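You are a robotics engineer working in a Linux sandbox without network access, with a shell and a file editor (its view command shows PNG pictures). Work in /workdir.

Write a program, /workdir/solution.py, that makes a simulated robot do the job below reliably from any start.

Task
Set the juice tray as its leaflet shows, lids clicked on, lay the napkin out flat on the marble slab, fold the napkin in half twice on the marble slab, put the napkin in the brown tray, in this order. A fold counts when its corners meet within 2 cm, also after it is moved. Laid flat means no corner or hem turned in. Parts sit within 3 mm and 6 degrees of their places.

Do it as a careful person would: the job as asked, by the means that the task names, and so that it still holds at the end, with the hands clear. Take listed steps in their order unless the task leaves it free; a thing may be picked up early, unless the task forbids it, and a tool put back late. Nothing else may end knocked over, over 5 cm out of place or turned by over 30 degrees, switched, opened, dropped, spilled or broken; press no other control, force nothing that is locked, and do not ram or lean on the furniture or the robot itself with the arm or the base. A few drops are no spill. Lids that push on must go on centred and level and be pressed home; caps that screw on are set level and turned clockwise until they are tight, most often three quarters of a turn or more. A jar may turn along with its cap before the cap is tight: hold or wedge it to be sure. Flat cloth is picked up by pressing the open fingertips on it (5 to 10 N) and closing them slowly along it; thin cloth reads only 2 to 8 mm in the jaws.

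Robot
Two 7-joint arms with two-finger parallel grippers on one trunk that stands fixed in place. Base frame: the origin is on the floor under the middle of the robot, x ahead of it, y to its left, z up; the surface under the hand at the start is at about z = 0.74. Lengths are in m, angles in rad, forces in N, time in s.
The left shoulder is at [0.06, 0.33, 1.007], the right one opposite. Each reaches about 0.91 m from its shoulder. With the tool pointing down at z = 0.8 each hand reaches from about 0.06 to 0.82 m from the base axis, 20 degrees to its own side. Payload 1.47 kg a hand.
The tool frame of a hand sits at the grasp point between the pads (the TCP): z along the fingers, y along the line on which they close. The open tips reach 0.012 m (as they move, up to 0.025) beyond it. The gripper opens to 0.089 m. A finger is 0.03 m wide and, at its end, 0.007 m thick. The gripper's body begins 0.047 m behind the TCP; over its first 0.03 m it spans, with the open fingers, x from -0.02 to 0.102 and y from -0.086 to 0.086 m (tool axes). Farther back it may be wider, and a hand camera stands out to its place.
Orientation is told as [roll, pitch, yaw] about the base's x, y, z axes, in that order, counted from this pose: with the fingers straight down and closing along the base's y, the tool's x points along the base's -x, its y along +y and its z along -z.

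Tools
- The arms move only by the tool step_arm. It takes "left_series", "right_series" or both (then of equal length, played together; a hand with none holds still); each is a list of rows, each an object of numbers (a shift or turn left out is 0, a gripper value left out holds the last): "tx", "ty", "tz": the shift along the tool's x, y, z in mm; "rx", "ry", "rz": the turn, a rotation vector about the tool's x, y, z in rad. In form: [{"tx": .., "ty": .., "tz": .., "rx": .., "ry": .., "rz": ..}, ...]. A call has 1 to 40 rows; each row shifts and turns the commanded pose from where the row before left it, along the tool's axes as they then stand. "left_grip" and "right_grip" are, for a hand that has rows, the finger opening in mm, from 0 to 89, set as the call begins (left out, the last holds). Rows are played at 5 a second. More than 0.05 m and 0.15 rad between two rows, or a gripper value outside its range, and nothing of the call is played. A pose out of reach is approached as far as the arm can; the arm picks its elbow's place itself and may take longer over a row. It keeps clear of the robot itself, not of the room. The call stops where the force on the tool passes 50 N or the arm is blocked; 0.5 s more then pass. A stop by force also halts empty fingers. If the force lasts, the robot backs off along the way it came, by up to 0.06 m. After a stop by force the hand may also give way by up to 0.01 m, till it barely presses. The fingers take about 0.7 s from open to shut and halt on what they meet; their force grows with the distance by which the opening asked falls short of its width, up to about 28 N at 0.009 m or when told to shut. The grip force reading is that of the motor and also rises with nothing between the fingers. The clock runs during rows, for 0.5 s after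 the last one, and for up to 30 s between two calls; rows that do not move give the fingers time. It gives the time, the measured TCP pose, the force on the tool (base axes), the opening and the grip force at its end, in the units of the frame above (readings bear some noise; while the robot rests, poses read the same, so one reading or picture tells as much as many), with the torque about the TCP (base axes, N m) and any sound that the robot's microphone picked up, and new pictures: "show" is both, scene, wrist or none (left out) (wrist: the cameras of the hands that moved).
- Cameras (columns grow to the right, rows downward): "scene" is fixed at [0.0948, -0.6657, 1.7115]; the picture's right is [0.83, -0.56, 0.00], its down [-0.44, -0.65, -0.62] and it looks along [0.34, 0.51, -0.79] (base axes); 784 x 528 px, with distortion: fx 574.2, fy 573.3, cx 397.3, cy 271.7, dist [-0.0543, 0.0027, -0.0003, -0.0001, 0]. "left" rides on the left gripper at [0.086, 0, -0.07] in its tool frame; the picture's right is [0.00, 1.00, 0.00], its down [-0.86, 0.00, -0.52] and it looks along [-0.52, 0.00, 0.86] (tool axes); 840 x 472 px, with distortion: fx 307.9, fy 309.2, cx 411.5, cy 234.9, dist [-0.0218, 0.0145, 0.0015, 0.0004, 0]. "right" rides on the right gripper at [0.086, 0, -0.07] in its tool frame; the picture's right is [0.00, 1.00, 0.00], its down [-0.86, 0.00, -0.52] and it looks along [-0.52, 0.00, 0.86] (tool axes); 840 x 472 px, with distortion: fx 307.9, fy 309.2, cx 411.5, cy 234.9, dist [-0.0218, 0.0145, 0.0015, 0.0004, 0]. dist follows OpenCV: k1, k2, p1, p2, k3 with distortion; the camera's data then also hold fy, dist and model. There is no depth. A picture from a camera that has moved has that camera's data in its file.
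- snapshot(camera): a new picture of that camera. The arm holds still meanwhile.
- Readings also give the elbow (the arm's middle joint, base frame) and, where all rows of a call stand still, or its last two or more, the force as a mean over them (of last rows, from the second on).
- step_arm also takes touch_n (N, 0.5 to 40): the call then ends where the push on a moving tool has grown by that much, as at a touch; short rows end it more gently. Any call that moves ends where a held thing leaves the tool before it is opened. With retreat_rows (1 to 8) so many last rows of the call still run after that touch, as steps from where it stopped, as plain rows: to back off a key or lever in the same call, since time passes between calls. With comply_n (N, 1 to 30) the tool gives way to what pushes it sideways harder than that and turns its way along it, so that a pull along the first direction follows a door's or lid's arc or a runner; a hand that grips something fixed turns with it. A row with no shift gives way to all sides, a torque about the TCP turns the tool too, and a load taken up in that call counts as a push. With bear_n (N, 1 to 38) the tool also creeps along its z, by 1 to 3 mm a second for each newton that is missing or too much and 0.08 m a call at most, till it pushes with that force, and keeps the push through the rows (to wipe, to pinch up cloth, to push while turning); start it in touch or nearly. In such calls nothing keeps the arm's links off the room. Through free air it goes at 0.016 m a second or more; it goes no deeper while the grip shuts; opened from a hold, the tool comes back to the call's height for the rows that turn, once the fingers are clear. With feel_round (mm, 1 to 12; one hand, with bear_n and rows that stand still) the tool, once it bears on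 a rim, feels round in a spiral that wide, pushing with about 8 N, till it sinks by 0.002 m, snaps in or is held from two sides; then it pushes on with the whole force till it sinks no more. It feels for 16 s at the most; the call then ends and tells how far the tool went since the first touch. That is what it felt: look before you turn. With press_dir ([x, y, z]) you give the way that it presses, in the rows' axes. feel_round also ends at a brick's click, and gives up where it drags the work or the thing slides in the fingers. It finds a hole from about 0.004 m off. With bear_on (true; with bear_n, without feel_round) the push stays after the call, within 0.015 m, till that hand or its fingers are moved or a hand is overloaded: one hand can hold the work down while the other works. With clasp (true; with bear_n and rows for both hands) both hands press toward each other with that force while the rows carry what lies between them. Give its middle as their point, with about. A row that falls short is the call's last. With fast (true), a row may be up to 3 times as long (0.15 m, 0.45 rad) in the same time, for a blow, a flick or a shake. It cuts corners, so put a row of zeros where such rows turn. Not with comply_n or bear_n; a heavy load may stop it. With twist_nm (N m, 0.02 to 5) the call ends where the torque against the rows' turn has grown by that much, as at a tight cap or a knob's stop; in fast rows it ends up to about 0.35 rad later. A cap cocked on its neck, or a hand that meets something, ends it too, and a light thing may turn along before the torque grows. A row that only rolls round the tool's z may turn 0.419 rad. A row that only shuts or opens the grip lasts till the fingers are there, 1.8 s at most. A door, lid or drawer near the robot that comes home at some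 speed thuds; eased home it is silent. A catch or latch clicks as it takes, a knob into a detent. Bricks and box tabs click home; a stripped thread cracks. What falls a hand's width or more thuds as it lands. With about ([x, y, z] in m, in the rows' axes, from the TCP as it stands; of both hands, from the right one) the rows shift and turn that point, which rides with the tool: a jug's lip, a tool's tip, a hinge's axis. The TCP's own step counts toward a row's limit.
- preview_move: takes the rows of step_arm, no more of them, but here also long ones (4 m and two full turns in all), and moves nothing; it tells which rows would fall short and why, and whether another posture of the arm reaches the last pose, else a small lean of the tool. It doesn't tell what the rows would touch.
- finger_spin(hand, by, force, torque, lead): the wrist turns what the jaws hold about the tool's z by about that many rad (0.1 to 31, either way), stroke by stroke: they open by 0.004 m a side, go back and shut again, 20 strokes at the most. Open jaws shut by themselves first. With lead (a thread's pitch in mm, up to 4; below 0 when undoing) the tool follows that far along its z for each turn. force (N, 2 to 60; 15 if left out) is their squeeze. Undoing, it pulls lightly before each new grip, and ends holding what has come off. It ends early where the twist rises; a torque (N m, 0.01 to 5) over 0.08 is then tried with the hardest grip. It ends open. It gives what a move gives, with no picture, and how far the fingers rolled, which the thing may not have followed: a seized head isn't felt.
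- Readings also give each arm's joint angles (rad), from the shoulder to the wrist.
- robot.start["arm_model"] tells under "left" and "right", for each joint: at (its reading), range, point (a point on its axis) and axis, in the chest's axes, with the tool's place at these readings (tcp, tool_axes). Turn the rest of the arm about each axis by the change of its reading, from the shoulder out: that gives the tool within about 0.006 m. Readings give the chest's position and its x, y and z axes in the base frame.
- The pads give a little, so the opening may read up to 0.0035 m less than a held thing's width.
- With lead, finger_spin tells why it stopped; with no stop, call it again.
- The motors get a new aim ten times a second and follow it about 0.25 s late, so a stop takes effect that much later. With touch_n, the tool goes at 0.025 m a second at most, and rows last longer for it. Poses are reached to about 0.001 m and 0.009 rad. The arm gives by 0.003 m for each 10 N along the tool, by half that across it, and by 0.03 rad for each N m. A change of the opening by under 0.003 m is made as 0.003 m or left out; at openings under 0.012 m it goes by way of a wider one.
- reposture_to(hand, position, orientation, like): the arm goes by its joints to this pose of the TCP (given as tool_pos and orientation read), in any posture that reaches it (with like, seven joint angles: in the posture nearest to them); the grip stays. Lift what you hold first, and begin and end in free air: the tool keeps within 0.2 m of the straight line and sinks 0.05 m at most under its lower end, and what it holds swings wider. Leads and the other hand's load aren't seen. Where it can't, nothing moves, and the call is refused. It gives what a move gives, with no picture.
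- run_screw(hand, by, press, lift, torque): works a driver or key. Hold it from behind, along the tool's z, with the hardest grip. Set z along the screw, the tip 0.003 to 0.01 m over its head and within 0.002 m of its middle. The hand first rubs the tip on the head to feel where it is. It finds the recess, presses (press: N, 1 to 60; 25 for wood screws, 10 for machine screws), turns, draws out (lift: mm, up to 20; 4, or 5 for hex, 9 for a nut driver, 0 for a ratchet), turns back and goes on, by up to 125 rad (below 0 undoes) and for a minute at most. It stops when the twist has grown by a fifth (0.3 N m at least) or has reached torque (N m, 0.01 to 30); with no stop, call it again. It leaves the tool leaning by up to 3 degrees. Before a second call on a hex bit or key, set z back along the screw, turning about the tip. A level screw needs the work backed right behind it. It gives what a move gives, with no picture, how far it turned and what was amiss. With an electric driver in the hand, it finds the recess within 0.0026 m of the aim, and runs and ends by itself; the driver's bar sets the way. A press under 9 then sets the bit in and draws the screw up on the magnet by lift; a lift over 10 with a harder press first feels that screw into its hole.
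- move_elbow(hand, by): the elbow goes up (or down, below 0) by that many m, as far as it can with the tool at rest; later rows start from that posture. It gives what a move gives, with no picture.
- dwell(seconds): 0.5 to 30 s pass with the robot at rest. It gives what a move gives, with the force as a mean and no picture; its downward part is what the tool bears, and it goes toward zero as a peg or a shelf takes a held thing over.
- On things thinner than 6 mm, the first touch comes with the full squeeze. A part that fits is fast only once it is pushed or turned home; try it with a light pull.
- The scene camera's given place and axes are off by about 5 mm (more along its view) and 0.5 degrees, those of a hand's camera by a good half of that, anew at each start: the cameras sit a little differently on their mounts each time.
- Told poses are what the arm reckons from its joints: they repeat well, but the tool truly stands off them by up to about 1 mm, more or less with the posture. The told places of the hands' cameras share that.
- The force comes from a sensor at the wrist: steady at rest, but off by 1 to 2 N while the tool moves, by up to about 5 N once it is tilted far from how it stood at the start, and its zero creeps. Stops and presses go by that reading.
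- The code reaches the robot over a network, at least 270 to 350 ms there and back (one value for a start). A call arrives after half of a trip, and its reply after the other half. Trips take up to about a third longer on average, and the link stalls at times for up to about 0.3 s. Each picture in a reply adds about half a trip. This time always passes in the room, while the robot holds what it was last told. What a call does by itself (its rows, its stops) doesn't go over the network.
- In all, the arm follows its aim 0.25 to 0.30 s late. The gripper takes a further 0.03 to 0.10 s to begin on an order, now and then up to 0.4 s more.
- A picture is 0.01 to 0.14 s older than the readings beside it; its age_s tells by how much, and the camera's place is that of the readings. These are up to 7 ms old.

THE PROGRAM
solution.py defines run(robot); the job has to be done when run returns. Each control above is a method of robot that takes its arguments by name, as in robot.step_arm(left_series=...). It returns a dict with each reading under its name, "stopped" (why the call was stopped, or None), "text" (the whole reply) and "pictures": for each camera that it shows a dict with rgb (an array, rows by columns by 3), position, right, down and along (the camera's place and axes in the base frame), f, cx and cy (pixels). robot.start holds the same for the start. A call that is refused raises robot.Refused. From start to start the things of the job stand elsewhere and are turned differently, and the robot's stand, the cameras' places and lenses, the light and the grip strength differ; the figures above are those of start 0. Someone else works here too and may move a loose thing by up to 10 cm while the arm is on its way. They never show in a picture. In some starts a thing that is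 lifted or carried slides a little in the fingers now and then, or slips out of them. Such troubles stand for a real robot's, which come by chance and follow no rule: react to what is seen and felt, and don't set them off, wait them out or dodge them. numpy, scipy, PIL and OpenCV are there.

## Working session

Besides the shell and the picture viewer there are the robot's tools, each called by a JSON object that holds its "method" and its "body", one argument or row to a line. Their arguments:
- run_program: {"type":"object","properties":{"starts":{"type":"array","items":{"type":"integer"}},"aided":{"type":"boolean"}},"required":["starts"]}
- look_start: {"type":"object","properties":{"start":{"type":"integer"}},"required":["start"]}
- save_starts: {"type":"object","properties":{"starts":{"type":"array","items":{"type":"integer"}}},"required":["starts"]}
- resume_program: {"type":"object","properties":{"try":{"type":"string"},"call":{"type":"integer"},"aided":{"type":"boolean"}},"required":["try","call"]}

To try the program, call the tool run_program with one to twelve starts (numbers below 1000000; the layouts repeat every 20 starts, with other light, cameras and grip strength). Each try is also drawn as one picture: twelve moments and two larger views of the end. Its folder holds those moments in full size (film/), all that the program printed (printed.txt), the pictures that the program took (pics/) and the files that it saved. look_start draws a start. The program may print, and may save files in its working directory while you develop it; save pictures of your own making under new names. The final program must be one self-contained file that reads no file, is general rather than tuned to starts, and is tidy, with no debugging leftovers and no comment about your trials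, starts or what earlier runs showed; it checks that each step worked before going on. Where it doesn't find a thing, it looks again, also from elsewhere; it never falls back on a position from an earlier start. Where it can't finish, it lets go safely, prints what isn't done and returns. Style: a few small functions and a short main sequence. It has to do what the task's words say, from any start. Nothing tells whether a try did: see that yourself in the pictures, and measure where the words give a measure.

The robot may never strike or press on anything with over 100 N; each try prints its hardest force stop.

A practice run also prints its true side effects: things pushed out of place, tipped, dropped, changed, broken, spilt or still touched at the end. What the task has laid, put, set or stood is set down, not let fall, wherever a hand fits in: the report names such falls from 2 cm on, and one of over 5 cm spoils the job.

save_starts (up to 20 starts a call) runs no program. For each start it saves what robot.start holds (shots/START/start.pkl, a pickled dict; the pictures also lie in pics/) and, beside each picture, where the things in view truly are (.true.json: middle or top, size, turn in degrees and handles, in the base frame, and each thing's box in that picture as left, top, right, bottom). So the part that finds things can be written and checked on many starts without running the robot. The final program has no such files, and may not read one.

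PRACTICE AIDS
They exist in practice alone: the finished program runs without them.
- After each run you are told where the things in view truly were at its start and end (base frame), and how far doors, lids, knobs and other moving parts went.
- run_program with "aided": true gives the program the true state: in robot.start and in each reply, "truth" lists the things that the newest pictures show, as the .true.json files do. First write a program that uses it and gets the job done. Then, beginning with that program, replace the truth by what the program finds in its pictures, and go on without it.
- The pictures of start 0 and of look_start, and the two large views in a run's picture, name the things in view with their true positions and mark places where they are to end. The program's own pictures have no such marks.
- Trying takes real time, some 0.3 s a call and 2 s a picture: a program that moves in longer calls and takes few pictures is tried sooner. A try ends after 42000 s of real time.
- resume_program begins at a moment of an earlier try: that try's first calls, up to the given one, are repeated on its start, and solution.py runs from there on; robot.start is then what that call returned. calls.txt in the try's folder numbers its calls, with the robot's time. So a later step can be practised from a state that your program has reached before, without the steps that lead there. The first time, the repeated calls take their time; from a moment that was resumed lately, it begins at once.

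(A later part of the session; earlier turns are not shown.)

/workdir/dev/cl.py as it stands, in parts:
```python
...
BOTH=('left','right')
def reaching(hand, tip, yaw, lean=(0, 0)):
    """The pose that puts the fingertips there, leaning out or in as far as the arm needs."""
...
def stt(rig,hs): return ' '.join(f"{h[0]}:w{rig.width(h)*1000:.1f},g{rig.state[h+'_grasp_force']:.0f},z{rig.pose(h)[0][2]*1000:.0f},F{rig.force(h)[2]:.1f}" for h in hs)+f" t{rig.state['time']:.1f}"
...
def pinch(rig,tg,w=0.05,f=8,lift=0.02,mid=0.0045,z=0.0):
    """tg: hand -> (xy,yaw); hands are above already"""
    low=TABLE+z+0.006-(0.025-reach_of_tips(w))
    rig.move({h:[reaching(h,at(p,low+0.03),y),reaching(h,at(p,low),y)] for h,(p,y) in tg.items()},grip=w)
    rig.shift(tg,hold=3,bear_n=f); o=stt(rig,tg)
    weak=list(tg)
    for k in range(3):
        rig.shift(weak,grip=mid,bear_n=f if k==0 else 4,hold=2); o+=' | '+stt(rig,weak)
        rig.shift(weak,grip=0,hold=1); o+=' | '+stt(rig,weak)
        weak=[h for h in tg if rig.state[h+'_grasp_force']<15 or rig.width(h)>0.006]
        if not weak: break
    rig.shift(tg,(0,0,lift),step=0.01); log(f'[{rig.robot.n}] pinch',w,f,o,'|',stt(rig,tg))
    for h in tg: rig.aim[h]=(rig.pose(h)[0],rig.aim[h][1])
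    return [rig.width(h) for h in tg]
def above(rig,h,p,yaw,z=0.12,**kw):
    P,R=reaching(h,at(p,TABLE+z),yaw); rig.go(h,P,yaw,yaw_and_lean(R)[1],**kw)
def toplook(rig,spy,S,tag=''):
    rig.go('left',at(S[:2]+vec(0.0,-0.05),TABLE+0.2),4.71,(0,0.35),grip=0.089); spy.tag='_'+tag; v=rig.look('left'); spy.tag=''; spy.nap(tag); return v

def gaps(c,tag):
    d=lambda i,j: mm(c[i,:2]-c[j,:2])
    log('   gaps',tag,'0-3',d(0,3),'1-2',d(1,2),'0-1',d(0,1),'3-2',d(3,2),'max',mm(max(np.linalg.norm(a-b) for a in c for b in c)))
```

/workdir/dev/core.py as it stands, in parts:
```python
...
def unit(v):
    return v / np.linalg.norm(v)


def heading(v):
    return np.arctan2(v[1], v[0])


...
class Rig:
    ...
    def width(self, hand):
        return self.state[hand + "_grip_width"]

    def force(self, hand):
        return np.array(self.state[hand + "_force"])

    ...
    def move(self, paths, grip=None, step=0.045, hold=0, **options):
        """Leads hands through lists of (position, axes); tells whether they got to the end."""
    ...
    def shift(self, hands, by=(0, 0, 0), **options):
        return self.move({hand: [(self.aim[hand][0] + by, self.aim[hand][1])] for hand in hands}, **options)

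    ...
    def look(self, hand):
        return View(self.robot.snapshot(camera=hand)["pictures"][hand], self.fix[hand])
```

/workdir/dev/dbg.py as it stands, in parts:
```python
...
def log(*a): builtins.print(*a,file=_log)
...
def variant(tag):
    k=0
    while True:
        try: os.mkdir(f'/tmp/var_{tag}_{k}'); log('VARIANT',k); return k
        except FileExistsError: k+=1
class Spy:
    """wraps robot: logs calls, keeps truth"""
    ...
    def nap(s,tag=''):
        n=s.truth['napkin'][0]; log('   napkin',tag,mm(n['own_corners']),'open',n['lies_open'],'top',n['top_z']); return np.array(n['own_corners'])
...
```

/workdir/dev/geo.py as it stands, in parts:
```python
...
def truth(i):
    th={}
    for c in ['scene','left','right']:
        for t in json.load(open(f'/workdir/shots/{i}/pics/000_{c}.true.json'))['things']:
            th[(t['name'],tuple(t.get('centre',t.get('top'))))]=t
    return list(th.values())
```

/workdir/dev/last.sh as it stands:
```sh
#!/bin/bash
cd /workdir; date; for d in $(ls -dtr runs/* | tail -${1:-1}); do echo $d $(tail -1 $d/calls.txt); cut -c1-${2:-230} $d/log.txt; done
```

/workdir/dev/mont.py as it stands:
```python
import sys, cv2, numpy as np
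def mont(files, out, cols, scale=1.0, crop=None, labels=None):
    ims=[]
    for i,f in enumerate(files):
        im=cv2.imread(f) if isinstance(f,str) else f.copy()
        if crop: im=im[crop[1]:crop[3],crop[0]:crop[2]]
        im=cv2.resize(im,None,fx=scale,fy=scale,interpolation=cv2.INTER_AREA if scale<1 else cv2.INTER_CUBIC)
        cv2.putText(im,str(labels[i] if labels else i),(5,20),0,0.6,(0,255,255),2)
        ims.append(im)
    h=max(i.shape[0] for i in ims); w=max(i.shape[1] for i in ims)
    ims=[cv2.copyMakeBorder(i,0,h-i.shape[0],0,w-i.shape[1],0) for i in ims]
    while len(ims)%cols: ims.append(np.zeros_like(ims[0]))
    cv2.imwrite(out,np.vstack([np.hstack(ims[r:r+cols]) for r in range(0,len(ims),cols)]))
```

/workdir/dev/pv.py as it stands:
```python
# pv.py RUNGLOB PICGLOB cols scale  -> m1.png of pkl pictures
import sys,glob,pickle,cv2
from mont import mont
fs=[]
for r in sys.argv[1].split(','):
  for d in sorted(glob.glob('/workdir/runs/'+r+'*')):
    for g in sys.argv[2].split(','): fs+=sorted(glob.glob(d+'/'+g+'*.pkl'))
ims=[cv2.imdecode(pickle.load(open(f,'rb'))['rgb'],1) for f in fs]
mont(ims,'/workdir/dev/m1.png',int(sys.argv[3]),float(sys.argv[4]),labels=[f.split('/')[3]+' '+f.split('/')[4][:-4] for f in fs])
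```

View /workdir/dev/m1.png

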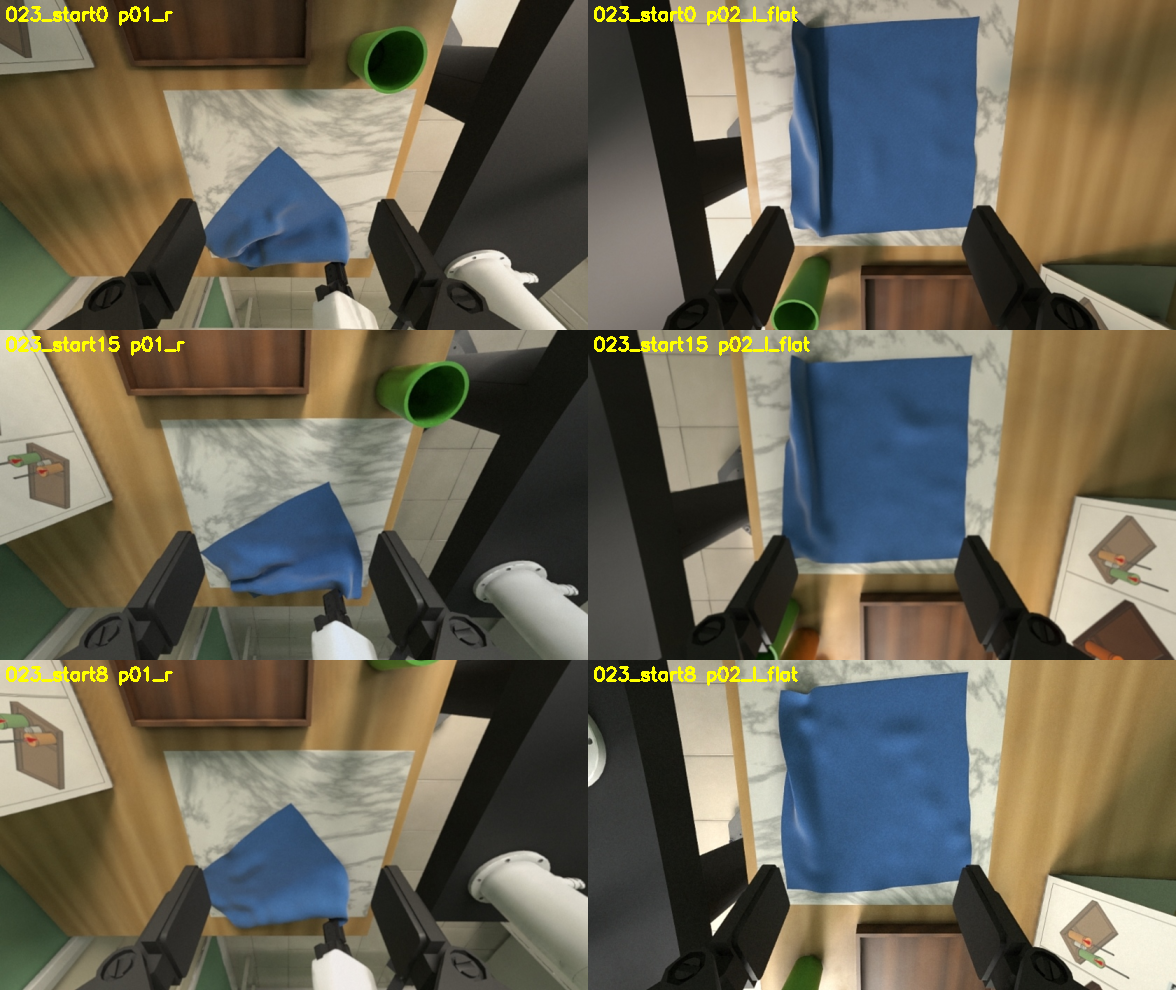

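```bash
cd /workdir
cat >> dev/cl.py <<'E'
def drag(rig,tg,f=3,step=0.01):
    """tg: hand -> (xy, yaw, shift xy)"""
    rig.move({h:[reaching(h,at(p,TABLE+0.04),y),reaching(h,at(p,TABLE+0.005),y)] for h,(p,y,d) in tg.items()},grip=0.02)
    rig.shift(tg,hold=5,bear_n=f); o=stt(rig,tg)
    rig.move({h:[(rig.aim[h][0]+at(d,0),rig.aim[h][1])] for h,(p,y,d) in tg.items()},step=step,bear_n=f)
    log('drag',o,'|',stt(rig,tg),[rig.force(h) for h in tg])
    rig.shift(tg,(0,0,0.04))
E
cat > solution.py <<'E'
import sys; sys.path.insert(0,'/workdir/dev')
from cl import *
def run(robot):
    spy=Spy(robot,False); rig=Rig(spy)
    S=np.array(spy.truth['marble slab'][0]['top'])[:2]; c=spy.nap()[:,:2]
    for k in range(2):
        L=c[0]+vec(-0.025,-0.03); R=c[1]+vec(-0.025,0.03)
        if k==0: above(rig,'left',L,4.712,0.06); above(rig,'right',R,1.571,0.06)
        drag(rig,{'left':(L,4.712,vec(0.035,0.01)),'right':(R,1.571,vec(0.035,0.004))}); c=spy.nap()[:,:2]
    above(rig,'right',S+vec(-0.1,-0.4),1.57,0.22)
    toplook(rig,spy,S,'flat')
E
```

```text
(no output)
```

{"method": "resume_program", "body": {
  "try": "023_start0",
  "call": 25,
  "aided": true
}}

```text
start 0: the program ran to its end; ended at 88 s after 13 calls; force stops 0; side effects: none; picture: runs/024_start0/film.png
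truly, at the start (base frame, m): white spice shaker middle [0.586, -0.488, 0.767], turned -118.0 degrees; green juice cup middle [0.37, -0.088, 0.782], turned 124.0 degrees; steel straw middle [0.481, -0.467, 0.82], turned -89.0 degrees; orange juice cup middle [0.328, -0.184, 0.782], turned -84.0 degrees; steel straw middle [0.525, -0.466, 0.82], turned -89.0 degrees; green cup lid middle [0.36, -0.432, 0.754], turned -97.0 degrees; orange cup lid middle [0.386, -0.344, 0.754], turned 5.0 degrees; napkin middle [0.685, 0.177, 0.759], its own corners [[0.785, 0.207, 0.744], [0.773, 0.114, 0.741], [0.644, 0.035, 0.741], [0.612, 0.262, 0.741]], 40% lying open; marble slab top [0.465, 0.125, 0.74], turned -90.0 degrees; brown tray top [0.545, -0.185, 0.746], turned -90.0 degrees; clear shot beaker middle [0.355, -0.607, 0.767], turned -90.0 degrees; clear juicing bowl middle [0.38, -0.75, 0.767], turned -90.0 degrees; black pulp beaker middle [0.355, -0.522, 0.767], turned -90.0 degrees; orange shaft seal middle [0.455, -0.635, 0.746], turned -90.0 degrees; green froth sieve middle [0.44, -0.555, 0.752], turned -90.0 degrees; white wiper cage middle [0.37, -0.905, 0.771], turned -70.0 degrees
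truly, at the end (base frame, m): white spice shaker middle [0.586, -0.488, 0.767], turned -118.0 degrees; green juice cup middle [0.37, -0.088, 0.782], turned 124.0 degrees; steel straw middle [0.481, -0.467, 0.82], turned -89.0 degrees; orange juice cup middle [0.328, -0.184, 0.782], turned -84.0 degrees; steel straw middle [0.525, -0.466, 0.82], turned -89.0 degrees; green cup lid middle [0.36, -0.432, 0.754], turned -97.0 degrees; orange cup lid middle [0.386, -0.344, 0.754], turned 5.0 degrees; napkin middle [0.525, 0.126, 0.741], its own corners [[0.656, 0.271, 0.741], [0.668, -0.006, 0.741], [0.398, -0.009, 0.744], [0.383, 0.258, 0.741]], 99% lying open; marble slab top [0.465, 0.125, 0.74], turned -90.0 degrees; brown tray top [0.545, -0.185, 0.746], turned -90.0 degrees; brown tray middle [0.545, -0.24, 0.751], turned -90.0 degrees; black pulp beaker middle [0.355, -0.522, 0.767], turned -90.0 degrees; steel straw holder middle [0.503, -0.467, 0.762], turned -89.0 degrees; green froth sieve middle [0.44, -0.555, 0.752], turned -90.0 degrees; green pusher middle [0.52, -0.56, 0.781], turned -90.0 degrees; clear shot beaker middle [0.355, -0.607, 0.767], turned -90.0 degrees
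```

{"method": "resume_program", "body": {
  "try": "023_start8",
  "call": 28,
  "aided": true
}}

```text
start 8: the program ran to its end; ended at 99 s after 13 calls; force stops 1, the hardest at 50 N; side effects: none; picture: runs/025_start8/film.png
truly, at the start (base frame, m): white spice shaker middle [0.615, -0.302, 0.767], turned -12.0 degrees; green juice cup middle [0.361, -0.009, 0.782], turned 137.0 degrees; steel straw middle [0.512, -0.303, 0.82], turned -102.0 degrees; orange juice cup middle [0.327, -0.109, 0.782], turned -176.0 degrees; steel straw middle [0.555, -0.312, 0.82], turned -102.0 degrees; green cup lid middle [0.323, -0.262, 0.754], turned 59.0 degrees; orange cup lid middle [0.434, -0.326, 0.754], turned -9.0 degrees; napkin middle [0.651, 0.337, 0.755], its own corners [[0.705, 0.415, 0.751], [0.761, 0.356, 0.741], [0.705, 0.202, 0.741], [0.531, 0.348, 0.741]], 41% lying open; marble slab top [0.465, 0.275, 0.74], turned -90.0 degrees; brown tray top [0.545, -0.035, 0.746], turned -90.0 degrees; black pulp beaker middle [0.355, -0.372, 0.767], turned -90.0 degrees; steel straw holder middle [0.534, -0.308, 0.762], turned -102.0 degrees; green froth sieve middle [0.44, -0.405, 0.752], turned -90.0 degrees; green pusher middle [0.52, -0.41, 0.781], turned -90.0 degrees; brown tray middle [0.545, -0.09, 0.751], turned -90.0 degrees; clear shot beaker middle [0.355, -0.457, 0.767], turned -90.0 degrees
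truly, at the end (base frame, m): white spice shaker middle [0.615, -0.302, 0.767], turned -12.0 degrees; green juice cup middle [0.361, -0.009, 0.782], turned 137.0 degrees; orange juice cup middle [0.327, -0.109, 0.782], turned -176.0 degrees; steel straw middle [0.555, -0.312, 0.82], turned -102.0 degrees; green cup lid middle [0.323, -0.262, 0.754], turned 59.0 degrees; orange cup lid middle [0.434, -0.326, 0.754], turned -9.0 degrees; napkin middle [0.529, 0.278, 0.742], its own corners [[0.65, 0.429, 0.741], [0.675, 0.155, 0.741], [0.402, 0.144, 0.743], [0.452, 0.399, 0.741]], 92% lying open; marble slab top [0.465, 0.275, 0.74], turned -90.0 degrees; brown tray top [0.545, -0.035, 0.746], turned -90.0 degrees; brown tray middle [0.545, -0.09, 0.751], turned -90.0 degrees; black pulp beaker middle [0.355, -0.372, 0.767], turned -90.0 degrees; steel straw holder middle [0.534, -0.308, 0.762], turned -102.0 degrees; green froth sieve middle [0.44, -0.405, 0.752], turned -90.0 degrees; clear shot beaker middle [0.355, -0.457, 0.767], turned -90.0 degrees; orange shaft seal middle [0.455, -0.485, 0.746], turned -90.0 degrees
```

```bash
cd /workdir && dev/last.sh 2 330; cd dev; python pv.py 024,025 p 2 0.7
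```

```text
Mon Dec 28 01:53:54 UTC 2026
runs/024_start0 38 87.7 s snapshot
   napkin  [[588,255,741],[601,-17,741],[343,-18,741],[373,244,741]] open 0.88 top 0.775
drag l:w19.7,g0,z768,F3.6 r:w19.7,g0,z767,F3.3 t69.5 | l:w19.7,g0,z768,F3.0 r:w19.7,g0,z767,F3.0 t71.2 [array([-1. , -0.8,  3. ]), array([-0.9,  0.5,  3. ])]
   napkin  [[622,264,741],[634,-12,741],[364,-16,744],[349,252,741]] open 0.99 top 0.749
drag l:w19.7,g0,z768,F3.5 r:w19.7,g0,z767,F4.4 t76.3 | l:w20.0,g0,z768,F2.8 r:w19.7,g0,z767,F2.4 t78.0 [array([-1.2, -1.7,  2.8]), array([-0.4,  0.7,  2.4])]
   napkin  [[656,271,741],[668,-6,741],[398,-9,744],[383,258,741]] open 0.99 top 0.749
   napkin flat [[656,271,741],[668,-6,741],[398,-9,744],[383,258,741]] open 0.99 top 0.749
runs/025_start8 41 98.4 s snapshot
   napkin  [[581,414,741],[608,144,741],[338,128,742],[384,387,741]] open 0.91 top 0.762
drag l:w20.0,g0,z766,F4.4 r:w20.0,g0,z769,F2.7 t80.7 | l:w20.0,g0,z766,F3.7 r:w20.0,g0,z769,F1.6 t82.5 [array([-1. , -0.5,  3.7]), array([-0.7, -0.2,  1.6])]
   napkin  [[615,424,741],[641,149,741],[369,137,743],[415,392,741]] open 0.93 top 0.761
[7] t=86  |l [588,393,771] F[-0.2, 0.0, 0.0] w20.0 g0 |r [611,173,770] F[-0.9, -0.7, 1.9] w20.0 g0 stopped in row 2 (right hand): the force on the tool passed its limit  {'stops so far': '1, the hardest at 50 N'} W43
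[8] t=88 bear_n=3 |l [588,394,766] F[-0.7, -0.9, 3.9] w20.0 g0 |r [611,173,770] F[-0.8, -0.7, 3.0] w20.0 g0  {'stops so far': '1, the hardest at 50 N'} W53
[9] t=90 bear_n=3 |l [623,403,766] F[-1.1, -1.1, 2.7] w20.0 g0 |r [646,176,770] F[0.1, 0.7, -0.1] w20.0 g0  {'stops so far': '1, the hardest at 50 N'} W63
drag l:w20.0,g0,z766,F3.9 r:w20.0,g0,z770,F3.0 t88.2 | l:w20.0,g0,z766,F2.7 r:w20.0,g0,z770,F-0.1 t89.9 [array([-1.1, -1.1,  2.7]), array([ 0.1,  0.7, -0.1])]
[10] t=91  |l [623,404,806] F[-0.1, -0.4, 0.7] w20.0 g0 |r [646,177,813] F[-0.1, -0.3, 0.6] w20.0 g0  {'stops so far': '1, the hardest at 50 N'} W68
   napkin  [[650,429,741],[675,155,741],[402,144,743],[452,399,741]] open 0.92 top 0.761
[11] t=95  |r [365,-124,988] F[-0.3, 0.1, 0.1] w20.0 g0  {'stops so far': '1, the hardest at 50 N'} W72
[12] t=98  |l [465,225,940] F[-0.3, -0.5, 0.2] w88.8 g0  {'stops so far': '1, the hardest at 50 N'} W76
   napkin flat [[650,429,741],[675,155,741],[402,144,743],[452,399,741]] open 0.92 top 0.761
```

View /workdir/dev/m1.png

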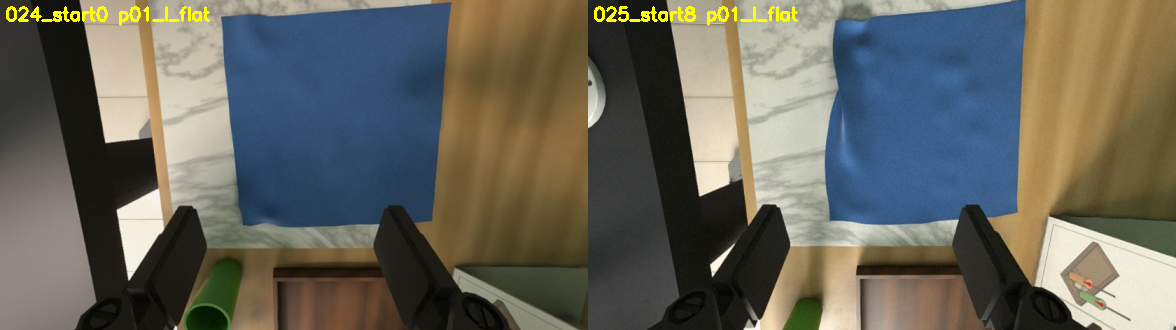

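```bash
cd /workdir
cat >> dev/cl.py <<'E'
def lowest(axes,w): return 0.015*abs(axes[2,0])+(w/2+0.007)*abs(axes[2,1])
def fold1(rig,spy,S,c,w=0.06,f=8,inset=0.028,xr=None,dx=0):
    L=(c[0]+c[3])/2; Rr=(c[1]+c[2])/2; u=unit(L-Rr); L=L-inset*u+vec(dx,0); Rr=Rr+inset*u+vec(dx,0); a=heading(u); half=np.linalg.norm(L-Rr)/2
    above(rig,'left',L,a+np.pi,0.06); above(rig,'right',Rr,a,0.06)
    pinch(rig,{'left':(L,a+np.pi),'right':(Rr,a)},w,f)
    X=np.clip(0.36,S[0]-0.14,S[0])+w/2; H=0.1435-w/2
    def hem(x,h,lean=0): return {'left':reaching('left',vec(x,S[1]+half,TABLE+h),4.712,(lean,0)),'right':reaching('right',vec(x,S[1]-half,TABLE+h),1.571,(lean,0))}
    def path(pts):
        ps=[hem(*q) for q in pts]; return {h:[q[h] for q in ps] for h in BOTH}
    rig.move(path([(L[0],H+0.02),(X+0.2,H+0.025)]),step=0.025,hold=3); gaps(spy.nap(),'hang')
    rig.move(path([(X+0.18,H,0),(X+0.14,H-0.018,0.05),(X+0.09,H-0.035,0.15),(X+0.04,0.045,0.35),(X,0.014,0.55)]),step=0.02)
    rig.shift(BOTH,grip=0.02,hold=1)
    rig.move(path([(X-0.035,0.032,0.55),(X-0.035,0.1,0.3)]),step=0.02)
    above(rig,'right',S+vec(-0.1,-0.4),1.57,0.22)
    toplook(rig,spy,S,'fold1'); c=spy.nap(); gaps(c,'fold1'); log('call',spy.n); return c[:,:2]
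def fold2(rig,spy,S,c,w=0.065,f=8,dy=0,dx=-0.063):
    h='left'; L=(c[0]+c[3])/2; Rr=(c[1]+c[2])/2; u=unit(L-Rr); a=heading(u)+np.pi/2
    p=(L+Rr)/2+dx*vec(u[1],-u[0])+dy*u
    above(rig,h,p,a,0.06); pinch(rig,{h:(p,a)},w,f,z=0.003)
    Y=S[1]-0.09+w/2; H=0.1435-w/2
    P=lambda y,z,l=0: reaching(h,vec(p[0],y,TABLE+z),3.1416,(0,l))
    rig.move({h:[P(p[1],H+0.02),P(Y+0.22,H+0.025)]},step=0.025,hold=3); gaps(spy.nap(),'hang')
    rig.move({h:[P(Y+0.2,H+0.005),P(Y+0.15,H-0.015,0.05),P(Y+0.09,H-0.035,0.15),P(Y+0.04,0.045,0.35),P(Y,0.016,0.55)]},step=0.02)
    rig.shift([h],grip=0.02,hold=1)
    rig.move({h:[P(Y-0.04,0.038,0.55),P(Y-0.04,0.1,0.3)]},step=0.02)
    toplook(rig,spy,S,'fold2'); c=spy.nap(); gaps(c,'fold2'); log('call',spy.n); return c[:,:2]
E
cat > solution.py <<'E'
import sys; sys.path.insert(0,'/workdir/dev')
from cl import *
def run(robot):
    spy=Spy(robot,False); rig=Rig(spy)
    S=np.array(spy.truth['marble slab'][0]['top'])[:2]; c=spy.nap()[:,:2]
    c=fold1(rig,spy,S,c); c=fold2(rig,spy,S,c)
E
```

```text
(no output)
```

{"method": "resume_program", "body": {
  "try": "024_start0",
  "call": 38,
  "aided": true
}}

```text
start 0: the program ran to its end; ended at 178 s after 32 calls; force stops 0; side effects: none; picture: runs/026_start0/film.png
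truly, at the start (base frame, m): white spice shaker middle [0.586, -0.488, 0.767], turned -118.0 degrees; green juice cup middle [0.37, -0.088, 0.782], turned 124.0 degrees; steel straw middle [0.481, -0.467, 0.82], turned -89.0 degrees; orange juice cup middle [0.328, -0.184, 0.782], turned -84.0 degrees; steel straw middle [0.525, -0.466, 0.82], turned -89.0 degrees; green cup lid middle [0.36, -0.432, 0.754], turned -97.0 degrees; orange cup lid middle [0.386, -0.344, 0.754], turned 5.0 degrees; napkin middle [0.685, 0.177, 0.759], its own corners [[0.785, 0.207, 0.744], [0.773, 0.114, 0.741], [0.644, 0.035, 0.741], [0.612, 0.262, 0.741]], 40% lying open; marble slab top [0.465, 0.125, 0.74], turned -90.0 degrees; brown tray top [0.545, -0.185, 0.746], turned -90.0 degrees; clear shot beaker middle [0.355, -0.607, 0.767], turned -90.0 degrees; clear juicing bowl middle [0.38, -0.75, 0.767], turned -90.0 degrees; black pulp beaker middle [0.355, -0.522, 0.767], turned -90.0 degrees; orange shaft seal middle [0.455, -0.635, 0.746], turned -90.0 degrees; green froth sieve middle [0.44, -0.555, 0.752], turned -90.0 degrees; white wiper cage middle [0.37, -0.905, 0.771], turned -70.0 degrees
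truly, at the end (base frame, m): white spice shaker middle [0.586, -0.488, 0.767], turned -118.0 degrees; green juice cup middle [0.37, -0.088, 0.782], turned 124.0 degrees; steel straw middle [0.481, -0.467, 0.82], turned -89.0 degrees; orange juice cup middle [0.328, -0.184, 0.782], turned -84.0 degrees; steel straw middle [0.525, -0.466, 0.82], turned -89.0 degrees; green cup lid middle [0.36, -0.432, 0.754], turned -97.0 degrees; orange cup lid middle [0.386, -0.344, 0.754], turned 5.0 degrees; napkin middle [0.444, 0.115, 0.75], its own corners [[0.506, 0.18, 0.741], [0.44, 0.088, 0.741], [0.482, 0.212, 0.743], [0.5, 0.182, 0.741]], 25% lying open; marble slab top [0.465, 0.125, 0.74], turned -90.0 degrees; brown tray top [0.545, -0.185, 0.746], turned -90.0 degrees; brown tray middle [0.545, -0.24, 0.751], turned -90.0 degrees; black pulp beaker middle [0.355, -0.522, 0.767], turned -90.0 degrees; steel straw holder middle [0.503, -0.467, 0.762], turned -89.0 degrees; green froth sieve middle [0.44, -0.555, 0.752], turned -90.0 degrees; green pusher middle [0.52, -0.56, 0.781], turned -90.0 degrees; clear shot beaker middle [0.355, -0.607, 0.767], turned -90.0 degrees
```

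```bash
cd /workdir && dev/last.sh 1 330; cd dev; python pv.py 026 p 2 0.8
```

```text
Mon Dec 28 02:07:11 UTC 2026
runs/026_start0 70 178.1 s snapshot
   napkin  [[656,271,741],[668,-6,741],[398,-9,744],[383,258,741]] open 0.99 top 0.749
[9] pinch 0.06 8 l:w60.5,g2,z764,F8.6 r:w59.9,g2,z763,F7.9 t97.4 | l:w5.1,g4,z768,F6.7 r:w5.1,g2,z767,F7.3 t100.4 | l:w5.1,g4,z768,F6.9 r:w1.9,g28,z767,F6.9 t106.5 | l:w4.9,g2,z767,F3.3 t107.9 | l:w1.9,g28,z767,F3.9 t109.4 | l:w1.9,g28,z784,F0.3 r:w1.9,g28,z781,F0.1 t111.4
   napkin  [[605,265,761],[604,-12,758],[594,-8,764],[594,261,758]] open 0.09 top 0.896
   gaps hang 0-3 [11,4] 1-2 [10,-4] 0-1 [1,277] 3-2 [0,269] max 277
   napkin fold1 [[507,264,742],[509,-12,741],[499,-10,741],[506,260,741]] open 0.52 top 0.754
   napkin  [[507,264,742],[509,-12,741],[499,-10,741],[506,260,741]] open 0.52 top 0.754
   gaps fold1 0-3 [1,4] 1-2 [10,-2] 0-1 [-2,276] 3-2 [7,270] max 276
call 16
[26] pinch 0.065 8 l:w65.9,g3,z762,F10.5 t138.0 | l:w6.7,g5,z767,F8.7 t140.8 | l:w6.7,g5,z767,F8.7 t146.9 | l:w6.5,g5,z768,F2.6 t148.3 | l:w6.5,g4,z768,F2.7 t154.4 | l:w6.5,g4,z768,F4.5 t156.1 | l:w6.5,g5,z768,F4.5 t162.1 | l:w6.5,g4,z786,F-0.2 t163.3
   napkin  [[508,297,771],[484,221,794],[496,273,741],[502,296,766]] open 0.1 top 0.889
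   gaps hang 0-3 [6,1] 1-2 [-12,-52] 0-1 [24,76] 3-2 [6,23] max 83
[30] t=174  |l [441,23,796] F[-0.9, -0.9, 0.1] w20.0 g0  {'left hand out of reach, approached as far as the arm can': 'row 3 (row 3: joint 5, 6 at its end (1 is at the shoulder); short by 0.009 m and 0.0 rad)'} W631
   napkin fold2 [[506,180,741],[440,88,741],[482,212,743],[500,182,741]] open 0.25 top 0.77
   napkin  [[506,180,741],[440,88,741],[482,212,743],[500,182,741]] open 0.25 top 0.77
   gaps fold2 0-3 [6,-2] 1-2 [-42,-124] 0-1 [66,92] 3-2 [18,-30] max 131
call 32
```

View /workdir/dev/m1.png

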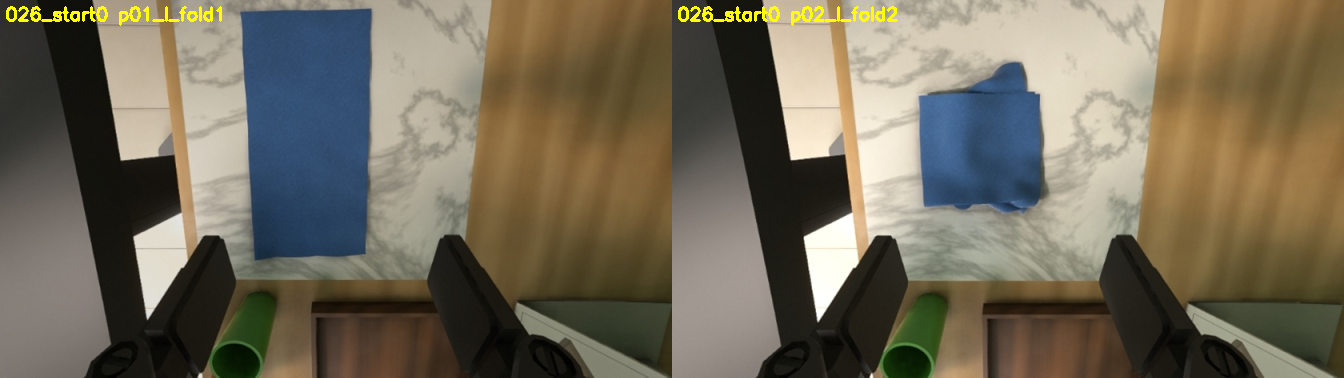

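```bash
cd /workdir
python - <<'E'
s=open('/workdir/dev/cl.py').read()
s=s.replace("rig.shift(weak,grip=mid,bear_n=f if k==0 else 4,hold=2); o+=","rig.shift(weak,grip=mid if k==0 else max(rig.width(h) for h in weak)+0.004,bear_n=f if k==0 else 3,hold=2); o+=")
s=s.replace("rig.width(h)>0.006]","rig.width(h)>0.008]")
a=s.index('def fold2')
s=s[:a]+'''def fold2(rig,spy,S,c,w=0.07,f=8,dy=0,dx=-0.066,edge=False):
    h='left'; L=(c[0]+c[3])/2; Rr=(c[1]+c[2])/2; u=unit(L-Rr); a=heading(u)+np.pi/2
    p=(L+Rr)/2+dx*vec(u[1],-u[0])+dy*u
    above(rig,h,p,a,0.06); pinch(rig,{h:(p,a)},w,f,z=0.003)
    Y=S[1]-0.08+w/2; H=0.1435-w/2
    P=lambda y,z,l=0: reaching(h,vec(p[0],y,TABLE+z),3.1416,(0,l))
    rig.move({h:[P(p[1],H+0.05)]},step=0.025,hold=3); gaps(spy.nap(),'hang'); log(stt(rig,[h]))
    R=rig.aim['right']
    rig.go('right',at(p+vec(-0.05,-0.24),TABLE+0.12),1.57,(0,0.2),grip=0.089); rig.look('right'); above(rig,'right',S+vec(-0.1,-0.4),1.57,0.22)
    if edge:
        E=S[1]+0.24
        rig.move({h:[P(E+0.07,H+0.05),P(E+0.07,0.045),P(E-0.05,0.04,0.3),P(Y+0.03,0.035,0.4),P(Y,0.016,0.45)]},step=0.025)
    else:
        rig.move({h:[P(Y+0.25,H+0.05)]},step=0.025,hold=3)
        rig.move({h:[P(Y+0.22,H+0.015),P(Y+0.16,H-0.015,0.05),P(Y+0.09,H-0.04,0.15),P(Y+0.04,0.04,0.35),P(Y,0.016,0.45)]},step=0.02)
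    gaps(spy.nap(),'laid')
    rig.shift([h],grip=0.02,hold=1)
    rig.move({h:[P(Y-0.035,0.05,0.4),P(Y-0.035,0.1,0.2)]},step=0.02)
    toplook(rig,spy,S,'fold2'); c=spy.nap(); gaps(c,'fold2'); log('call',spy.n); return c[:,:2]
'''
open('/workdir/dev/cl.py','w').write(s)
E
cat > solution.py <<'E'
import sys; sys.path.insert(0,'/workdir/dev')
from cl import *
def run(robot):
    spy=Spy(robot,False); rig=Rig(spy)
    S=np.array(spy.truth['marble slab'][0]['top'])[:2]; c=spy.nap()[:,:2]
    c=fold2(rig,spy,S,c,**[{},{'edge':True},{'dx':-0.09},{'dx':-0.04}][variant('a27')])
E
```

```text
(no output)
```

{"method": "resume_program", "body": {
  "try": "026_start0",
  "call": 54,
  "aided": true
}}

```text
start 0: the program ran to its end; ended at 176 s after 18 calls; force stops 0; side effects: none; picture: runs/027_start0/film.png
truly, at the start (base frame, m): white spice shaker middle [0.586, -0.488, 0.767], turned -118.0 degrees; green juice cup middle [0.37, -0.088, 0.782], turned 124.0 degrees; steel straw middle [0.481, -0.467, 0.82], turned -89.0 degrees; orange juice cup middle [0.328, -0.184, 0.782], turned -84.0 degrees; steel straw middle [0.525, -0.466, 0.82], turned -89.0 degrees; green cup lid middle [0.36, -0.432, 0.754], turned -97.0 degrees; orange cup lid middle [0.386, -0.344, 0.754], turned 5.0 degrees; napkin middle [0.685, 0.177, 0.759], its own corners [[0.785, 0.207, 0.744], [0.773, 0.114, 0.741], [0.644, 0.035, 0.741], [0.612, 0.262, 0.741]], 40% lying open; marble slab top [0.465, 0.125, 0.74], turned -90.0 degrees; brown tray top [0.545, -0.185, 0.746], turned -90.0 degrees; clear shot beaker middle [0.355, -0.607, 0.767], turned -90.0 degrees; clear juicing bowl middle [0.38, -0.75, 0.767], turned -90.0 degrees; black pulp beaker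 middle [0.355, -0.522, 0.767], turned -90.0 degrees; orange shaft seal middle [0.455, -0.635, 0.746], turned -90.0 degrees; green froth sieve middle [0.44, -0.555, 0.752], turned -90.0 degrees; white wiper cage middle [0.37, -0.905, 0.771], turned -70.0 degrees
truly, at the end (base frame, m): white spice shaker middle [0.586, -0.488, 0.767], turned -118.0 degrees; green juice cup middle [0.37, -0.088, 0.782], turned 124.0 degrees; steel straw middle [0.481, -0.467, 0.82], turned -89.0 degrees; orange juice cup middle [0.328, -0.184, 0.782], turned -84.0 degrees; steel straw middle [0.525, -0.466, 0.82], turned -89.0 degrees; green cup lid middle [0.36, -0.432, 0.754], turned -97.0 degrees; orange cup lid middle [0.386, -0.344, 0.754], turned 5.0 degrees; napkin middle [0.441, 0.124, 0.749], its own corners [[0.513, 0.181, 0.742], [0.499, 0.167, 0.741], [0.483, 0.217, 0.741], [0.503, 0.187, 0.741]], 26% lying open; marble slab top [0.465, 0.125, 0.74], turned -90.0 degrees; brown tray top [0.545, -0.185, 0.746], turned -90.0 degrees; brown tray middle [0.545, -0.24, 0.751], turned -90.0 degrees; black pulp beaker middle [0.355, -0.522, 0.767], turned -90.0 degrees; steel straw holder middle [0.503, -0.467, 0.762], turned -89.0 degrees; green froth sieve middle [0.44, -0.555, 0.752], turned -90.0 degrees; green pusher middle [0.52, -0.56, 0.781], turned -90.0 degrees; clear shot beaker middle [0.355, -0.607, 0.767], turned -90.0 degrees
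```

{"method": "resume_program", "body": {
  "try": "026_start0",
  "call": 54,
  "aided": true
}}

```text
start 0: the program ran to its end; ended at 176 s after 17 calls; force stops 0; side effects: none; picture: runs/028_start0/film.png
truly, at the start (base frame, m): white spice shaker middle [0.586, -0.488, 0.767], turned -118.0 degrees; green juice cup middle [0.37, -0.088, 0.782], turned 124.0 degrees; steel straw middle [0.481, -0.467, 0.82], turned -89.0 degrees; orange juice cup middle [0.328, -0.184, 0.782], turned -84.0 degrees; steel straw middle [0.525, -0.466, 0.82], turned -89.0 degrees; green cup lid middle [0.36, -0.432, 0.754], turned -97.0 degrees; orange cup lid middle [0.386, -0.344, 0.754], turned 5.0 degrees; napkin middle [0.685, 0.177, 0.759], its own corners [[0.785, 0.207, 0.744], [0.773, 0.114, 0.741], [0.644, 0.035, 0.741], [0.612, 0.262, 0.741]], 40% lying open; marble slab top [0.465, 0.125, 0.74], turned -90.0 degrees; brown tray top [0.545, -0.185, 0.746], turned -90.0 degrees; clear shot beaker middle [0.355, -0.607, 0.767], turned -90.0 degrees; clear juicing bowl middle [0.38, -0.75, 0.767], turned -90.0 degrees; black pulp beaker middle [0.355, -0.522, 0.767], turned -90.0 degrees; orange shaft seal middle [0.455, -0.635, 0.746], turned -90.0 degrees; green froth sieve middle [0.44, -0.555, 0.752], turned -90.0 degrees; white wiper cage middle [0.37, -0.905, 0.771], turned -70.0 degrees
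truly, at the end (base frame, m): white spice shaker middle [0.586, -0.488, 0.767], turned -118.0 degrees; green juice cup middle [0.37, -0.088, 0.782], turned 124.0 degrees; steel straw middle [0.481, -0.467, 0.82], turned -89.0 degrees; orange juice cup middle [0.328, -0.184, 0.782], turned -84.0 degrees; steel straw middle [0.525, -0.466, 0.82], turned -89.0 degrees; green cup lid middle [0.36, -0.432, 0.754], turned -97.0 degrees; orange cup lid middle [0.386, -0.344, 0.754], turned 5.0 degrees; napkin middle [0.439, 0.125, 0.75], its own corners [[0.508, 0.185, 0.741], [0.466, 0.173, 0.741], [0.477, 0.22, 0.742], [0.502, 0.188, 0.741]], 25% lying open; marble slab top [0.465, 0.125, 0.74], turned -90.0 degrees; brown tray top [0.545, -0.185, 0.746], turned -90.0 degrees; brown tray middle [0.545, -0.24, 0.751], turned -90.0 degrees; black pulp beaker middle [0.355, -0.522, 0.767], turned -90.0 degrees; steel straw holder middle [0.503, -0.467, 0.762], turned -89.0 degrees; green froth sieve middle [0.44, -0.555, 0.752], turned -90.0 degrees; green pusher middle [0.52, -0.56, 0.781], turned -90.0 degrees; clear shot beaker middle [0.355, -0.607, 0.767], turned -90.0 degrees
```

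{"method": "resume_program", "body": {
  "try": "026_start0",
  "call": 54,
  "aided": true
}}

```text
start 0: the program ran to its end; ended at 169 s after 16 calls; force stops 0; side effects: none; picture: runs/029_start0/film.png
truly, at the start (base frame, m): white spice shaker middle [0.586, -0.488, 0.767], turned -118.0 degrees; green juice cup middle [0.37, -0.088, 0.782], turned 124.0 degrees; steel straw middle [0.481, -0.467, 0.82], turned -89.0 degrees; orange juice cup middle [0.328, -0.184, 0.782], turned -84.0 degrees; steel straw middle [0.525, -0.466, 0.82], turned -89.0 degrees; green cup lid middle [0.36, -0.432, 0.754], turned -97.0 degrees; orange cup lid middle [0.386, -0.344, 0.754], turned 5.0 degrees; napkin middle [0.685, 0.177, 0.759], its own corners [[0.785, 0.207, 0.744], [0.773, 0.114, 0.741], [0.644, 0.035, 0.741], [0.612, 0.262, 0.741]], 40% lying open; marble slab top [0.465, 0.125, 0.74], turned -90.0 degrees; brown tray top [0.545, -0.185, 0.746], turned -90.0 degrees; clear shot beaker middle [0.355, -0.607, 0.767], turned -90.0 degrees; clear juicing bowl middle [0.38, -0.75, 0.767], turned -90.0 degrees; black pulp beaker middle [0.355, -0.522, 0.767], turned -90.0 degrees; orange shaft seal middle [0.455, -0.635, 0.746], turned -90.0 degrees; green froth sieve middle [0.44, -0.555, 0.752], turned -90.0 degrees; white wiper cage middle [0.37, -0.905, 0.771], turned -70.0 degrees
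truly, at the end (base frame, m): white spice shaker middle [0.586, -0.488, 0.767], turned -118.0 degrees; green juice cup middle [0.37, -0.088, 0.782], turned 124.0 degrees; steel straw middle [0.481, -0.467, 0.82], turned -89.0 degrees; orange juice cup middle [0.328, -0.184, 0.782], turned -84.0 degrees; steel straw middle [0.525, -0.466, 0.82], turned -89.0 degrees; green cup lid middle [0.36, -0.432, 0.754], turned -97.0 degrees; orange cup lid middle [0.386, -0.344, 0.754], turned 5.0 degrees; napkin middle [0.426, 0.124, 0.746], its own corners [[0.502, 0.186, 0.741], [0.443, 0.179, 0.741], [0.432, 0.214, 0.741], [0.487, 0.195, 0.741]], 28% lying open; marble slab top [0.465, 0.125, 0.74], turned -90.0 degrees; brown tray top [0.545, -0.185, 0.746], turned -90.0 degrees; brown tray middle [0.545, -0.24, 0.751], turned -90.0 degrees; black pulp beaker middle [0.355, -0.522, 0.767], turned -90.0 degrees; steel straw holder middle [0.503, -0.467, 0.762], turned -89.0 degrees; green froth sieve middle [0.44, -0.555, 0.752], turned -90.0 degrees; green pusher middle [0.52, -0.56, 0.781], turned -90.0 degrees; clear shot beaker middle [0.355, -0.607, 0.767], turned -90.0 degrees
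```

{"method": "resume_program", "body": {
  "try": "026_start0",
  "call": 54,
  "aided": true
}}

```text
start 0: the program ran to its end; ended at 169 s after 16 calls; force stops 0; side effects: none; picture: runs/030_start0/film.png
truly, at the start (base frame, m): white spice shaker middle [0.586, -0.488, 0.767], turned -118.0 degrees; green juice cup middle [0.37, -0.088, 0.782], turned 124.0 degrees; steel straw middle [0.481, -0.467, 0.82], turned -89.0 degrees; orange juice cup middle [0.328, -0.184, 0.782], turned -84.0 degrees; steel straw middle [0.525, -0.466, 0.82], turned -89.0 degrees; green cup lid middle [0.36, -0.432, 0.754], turned -97.0 degrees; orange cup lid middle [0.386, -0.344, 0.754], turned 5.0 degrees; napkin middle [0.685, 0.177, 0.759], its own corners [[0.785, 0.207, 0.744], [0.773, 0.114, 0.741], [0.644, 0.035, 0.741], [0.612, 0.262, 0.741]], 40% lying open; marble slab top [0.465, 0.125, 0.74], turned -90.0 degrees; brown tray top [0.545, -0.185, 0.746], turned -90.0 degrees; clear shot beaker middle [0.355, -0.607, 0.767], turned -90.0 degrees; clear juicing bowl middle [0.38, -0.75, 0.767], turned -90.0 degrees; black pulp beaker middle [0.355, -0.522, 0.767], turned -90.0 degrees; orange shaft seal middle [0.455, -0.635, 0.746], turned -90.0 degrees; green froth sieve middle [0.44, -0.555, 0.752], turned -90.0 degrees; white wiper cage middle [0.37, -0.905, 0.771], turned -70.0 degrees
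truly, at the end (base frame, m): white spice shaker middle [0.586, -0.488, 0.767], turned -118.0 degrees; green juice cup middle [0.37, -0.088, 0.782], turned 124.0 degrees; steel straw middle [0.481, -0.467, 0.82], turned -89.0 degrees; orange juice cup middle [0.328, -0.184, 0.782], turned -84.0 degrees; steel straw middle [0.525, -0.466, 0.82], turned -89.0 degrees; green cup lid middle [0.36, -0.432, 0.754], turned -97.0 degrees; orange cup lid middle [0.386, -0.344, 0.754], turned 5.0 degrees; napkin middle [0.455, 0.12, 0.747], its own corners [[0.525, 0.175, 0.743], [0.512, 0.17, 0.741], [0.529, 0.17, 0.742], [0.525, 0.176, 0.742]], 25% lying open; marble slab top [0.465, 0.125, 0.74], turned -90.0 degrees; brown tray top [0.545, -0.185, 0.746], turned -90.0 degrees; brown tray middle [0.545, -0.24, 0.751], turned -90.0 degrees; black pulp beaker middle [0.355, -0.522, 0.767], turned -90.0 degrees; steel straw holder middle [0.503, -0.467, 0.762], turned -89.0 degrees; green froth sieve middle [0.44, -0.555, 0.752], turned -90.0 degrees; green pusher middle [0.52, -0.56, 0.781], turned -90.0 degrees; clear shot beaker middle [0.355, -0.607, 0.767], turned -90.0 degrees
```

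```bash
cd /workdir && dev/last.sh 4 330 | grep -v "napkin  "; cd dev; python pv.py 027,028,029,030 p 4 0.47
```

```text
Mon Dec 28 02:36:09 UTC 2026
runs/027_start0 72 175.7 s snapshot
VARIANT 0
[8] pinch 0.07 8 l:w71.3,g3,z761,F10.5 t138.0 | l:w4.1,g11,z767,F6.6 t141.0 | l:w4.1,g10,z767,F6.5 t147.1 | l:w8.4,g0,z768,F2.7 t148.5 | l:w3.5,g19,z767,F2.9 t150.0 | l:w3.5,g19,z787,F0.1 t151.2
   gaps hang 0-3 [13,11] 1-2 [7,-21] 0-1 [21,49] 3-2 [15,17] max 58
l:w3.5,g19,z923,F-0.1 t153.9
   gaps laid 0-3 [10,-6] 1-2 [16,-50] 0-1 [14,13] 3-2 [20,-31] max 52
   napkin fold2 [[513,181,742],[499,167,741],[483,217,741],[503,187,741]] open 0.26 top 0.775
   gaps fold2 0-3 [10,-6] 1-2 [16,-50] 0-1 [14,14] 3-2 [20,-30] max 52
call 18
runs/028_start0 71 175.9 s snapshot
VARIANT 1
[8] pinch 0.07 8 l:w70.7,g3,z761,F9.3 t138.1 | l:w5.1,g4,z767,F8.7 t141.1 | l:w5.1,g4,z767,F8.7 t147.2 | l:w8.4,g0,z768,F2.6 t148.6 | l:w3.5,g18,z767,F3.0 t150.1 | l:w3.5,g18,z787,F0.0 t151.3
   gaps hang 0-3 [10,12] 1-2 [-18,-6] 0-1 [44,42] 3-2 [16,24] max 61
l:w3.5,g18,z923,F-0.2 t154.0
   gaps laid 0-3 [6,-3] 1-2 [-11,-46] 0-1 [41,10] 3-2 [24,-33] max 47
   napkin fold2 [[508,185,741],[466,173,741],[477,220,742],[502,188,741]] open 0.25 top 0.775
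   gaps fold2 0-3 [6,-3] 1-2 [-11,-47] 0-1 [42,12] 3-2 [25,-32] max 48
call 17
runs/029_start0 70 168.2 s snapshot
VARIANT 2
[6] pinch 0.07 8 l:w71.3,g3,z761,F11.0 t138.2 | l:w4.3,g12,z767,F7.4 t141.3 | l:w3.5,g28,z767,F7.2 t142.6 | l:w3.5,g28,z784,F-0.1 t143.8
   gaps hang 0-3 [19,9] 1-2 [13,-2] 0-1 [55,36] 3-2 [49,25] max 87
l:w3.5,g28,z924,F-0.1 t146.4
   gaps laid 0-3 [15,-9] 1-2 [11,-35] 0-1 [59,6] 3-2 [55,-20] max 76
   napkin fold2 [[502,186,741],[443,179,741],[432,214,741],[487,195,741]] open 0.28 top 0.776
   gaps fold2 0-3 [15,-9] 1-2 [11,-35] 0-1 [59,7] 3-2 [55,-19] max 75
call 16
runs/030_start0 70 168.7 s snapshot
VARIANT 3
[6] pinch 0.07 8 l:w71.3,g3,z761,F10.0 t138.0 | l:w4.1,g2,z768,F7.3 t141.6 | l:w2.7,g28,z767,F8.0 t143.0 | l:w2.7,g28,z784,F0.0 t144.3
   gaps hang 0-3 [-3,3] 1-2 [-17,-28] 0-1 [8,57] 3-2 [-6,26] max 58
l:w2.7,g28,z923,F0.0 t146.9
   gaps laid 0-3 [-1,-1] 1-2 [-17,0] 0-1 [12,5] 3-2 [-4,6] max 17
   napkin fold2 [[525,175,743],[512,170,741],[529,170,742],[525,176,742]] open 0.25 top 0.773
   gaps fold2 0-3 [0,-1] 1-2 [-17,0] 0-1 [13,5] 3-2 [-4,6] max 17
call 16
```

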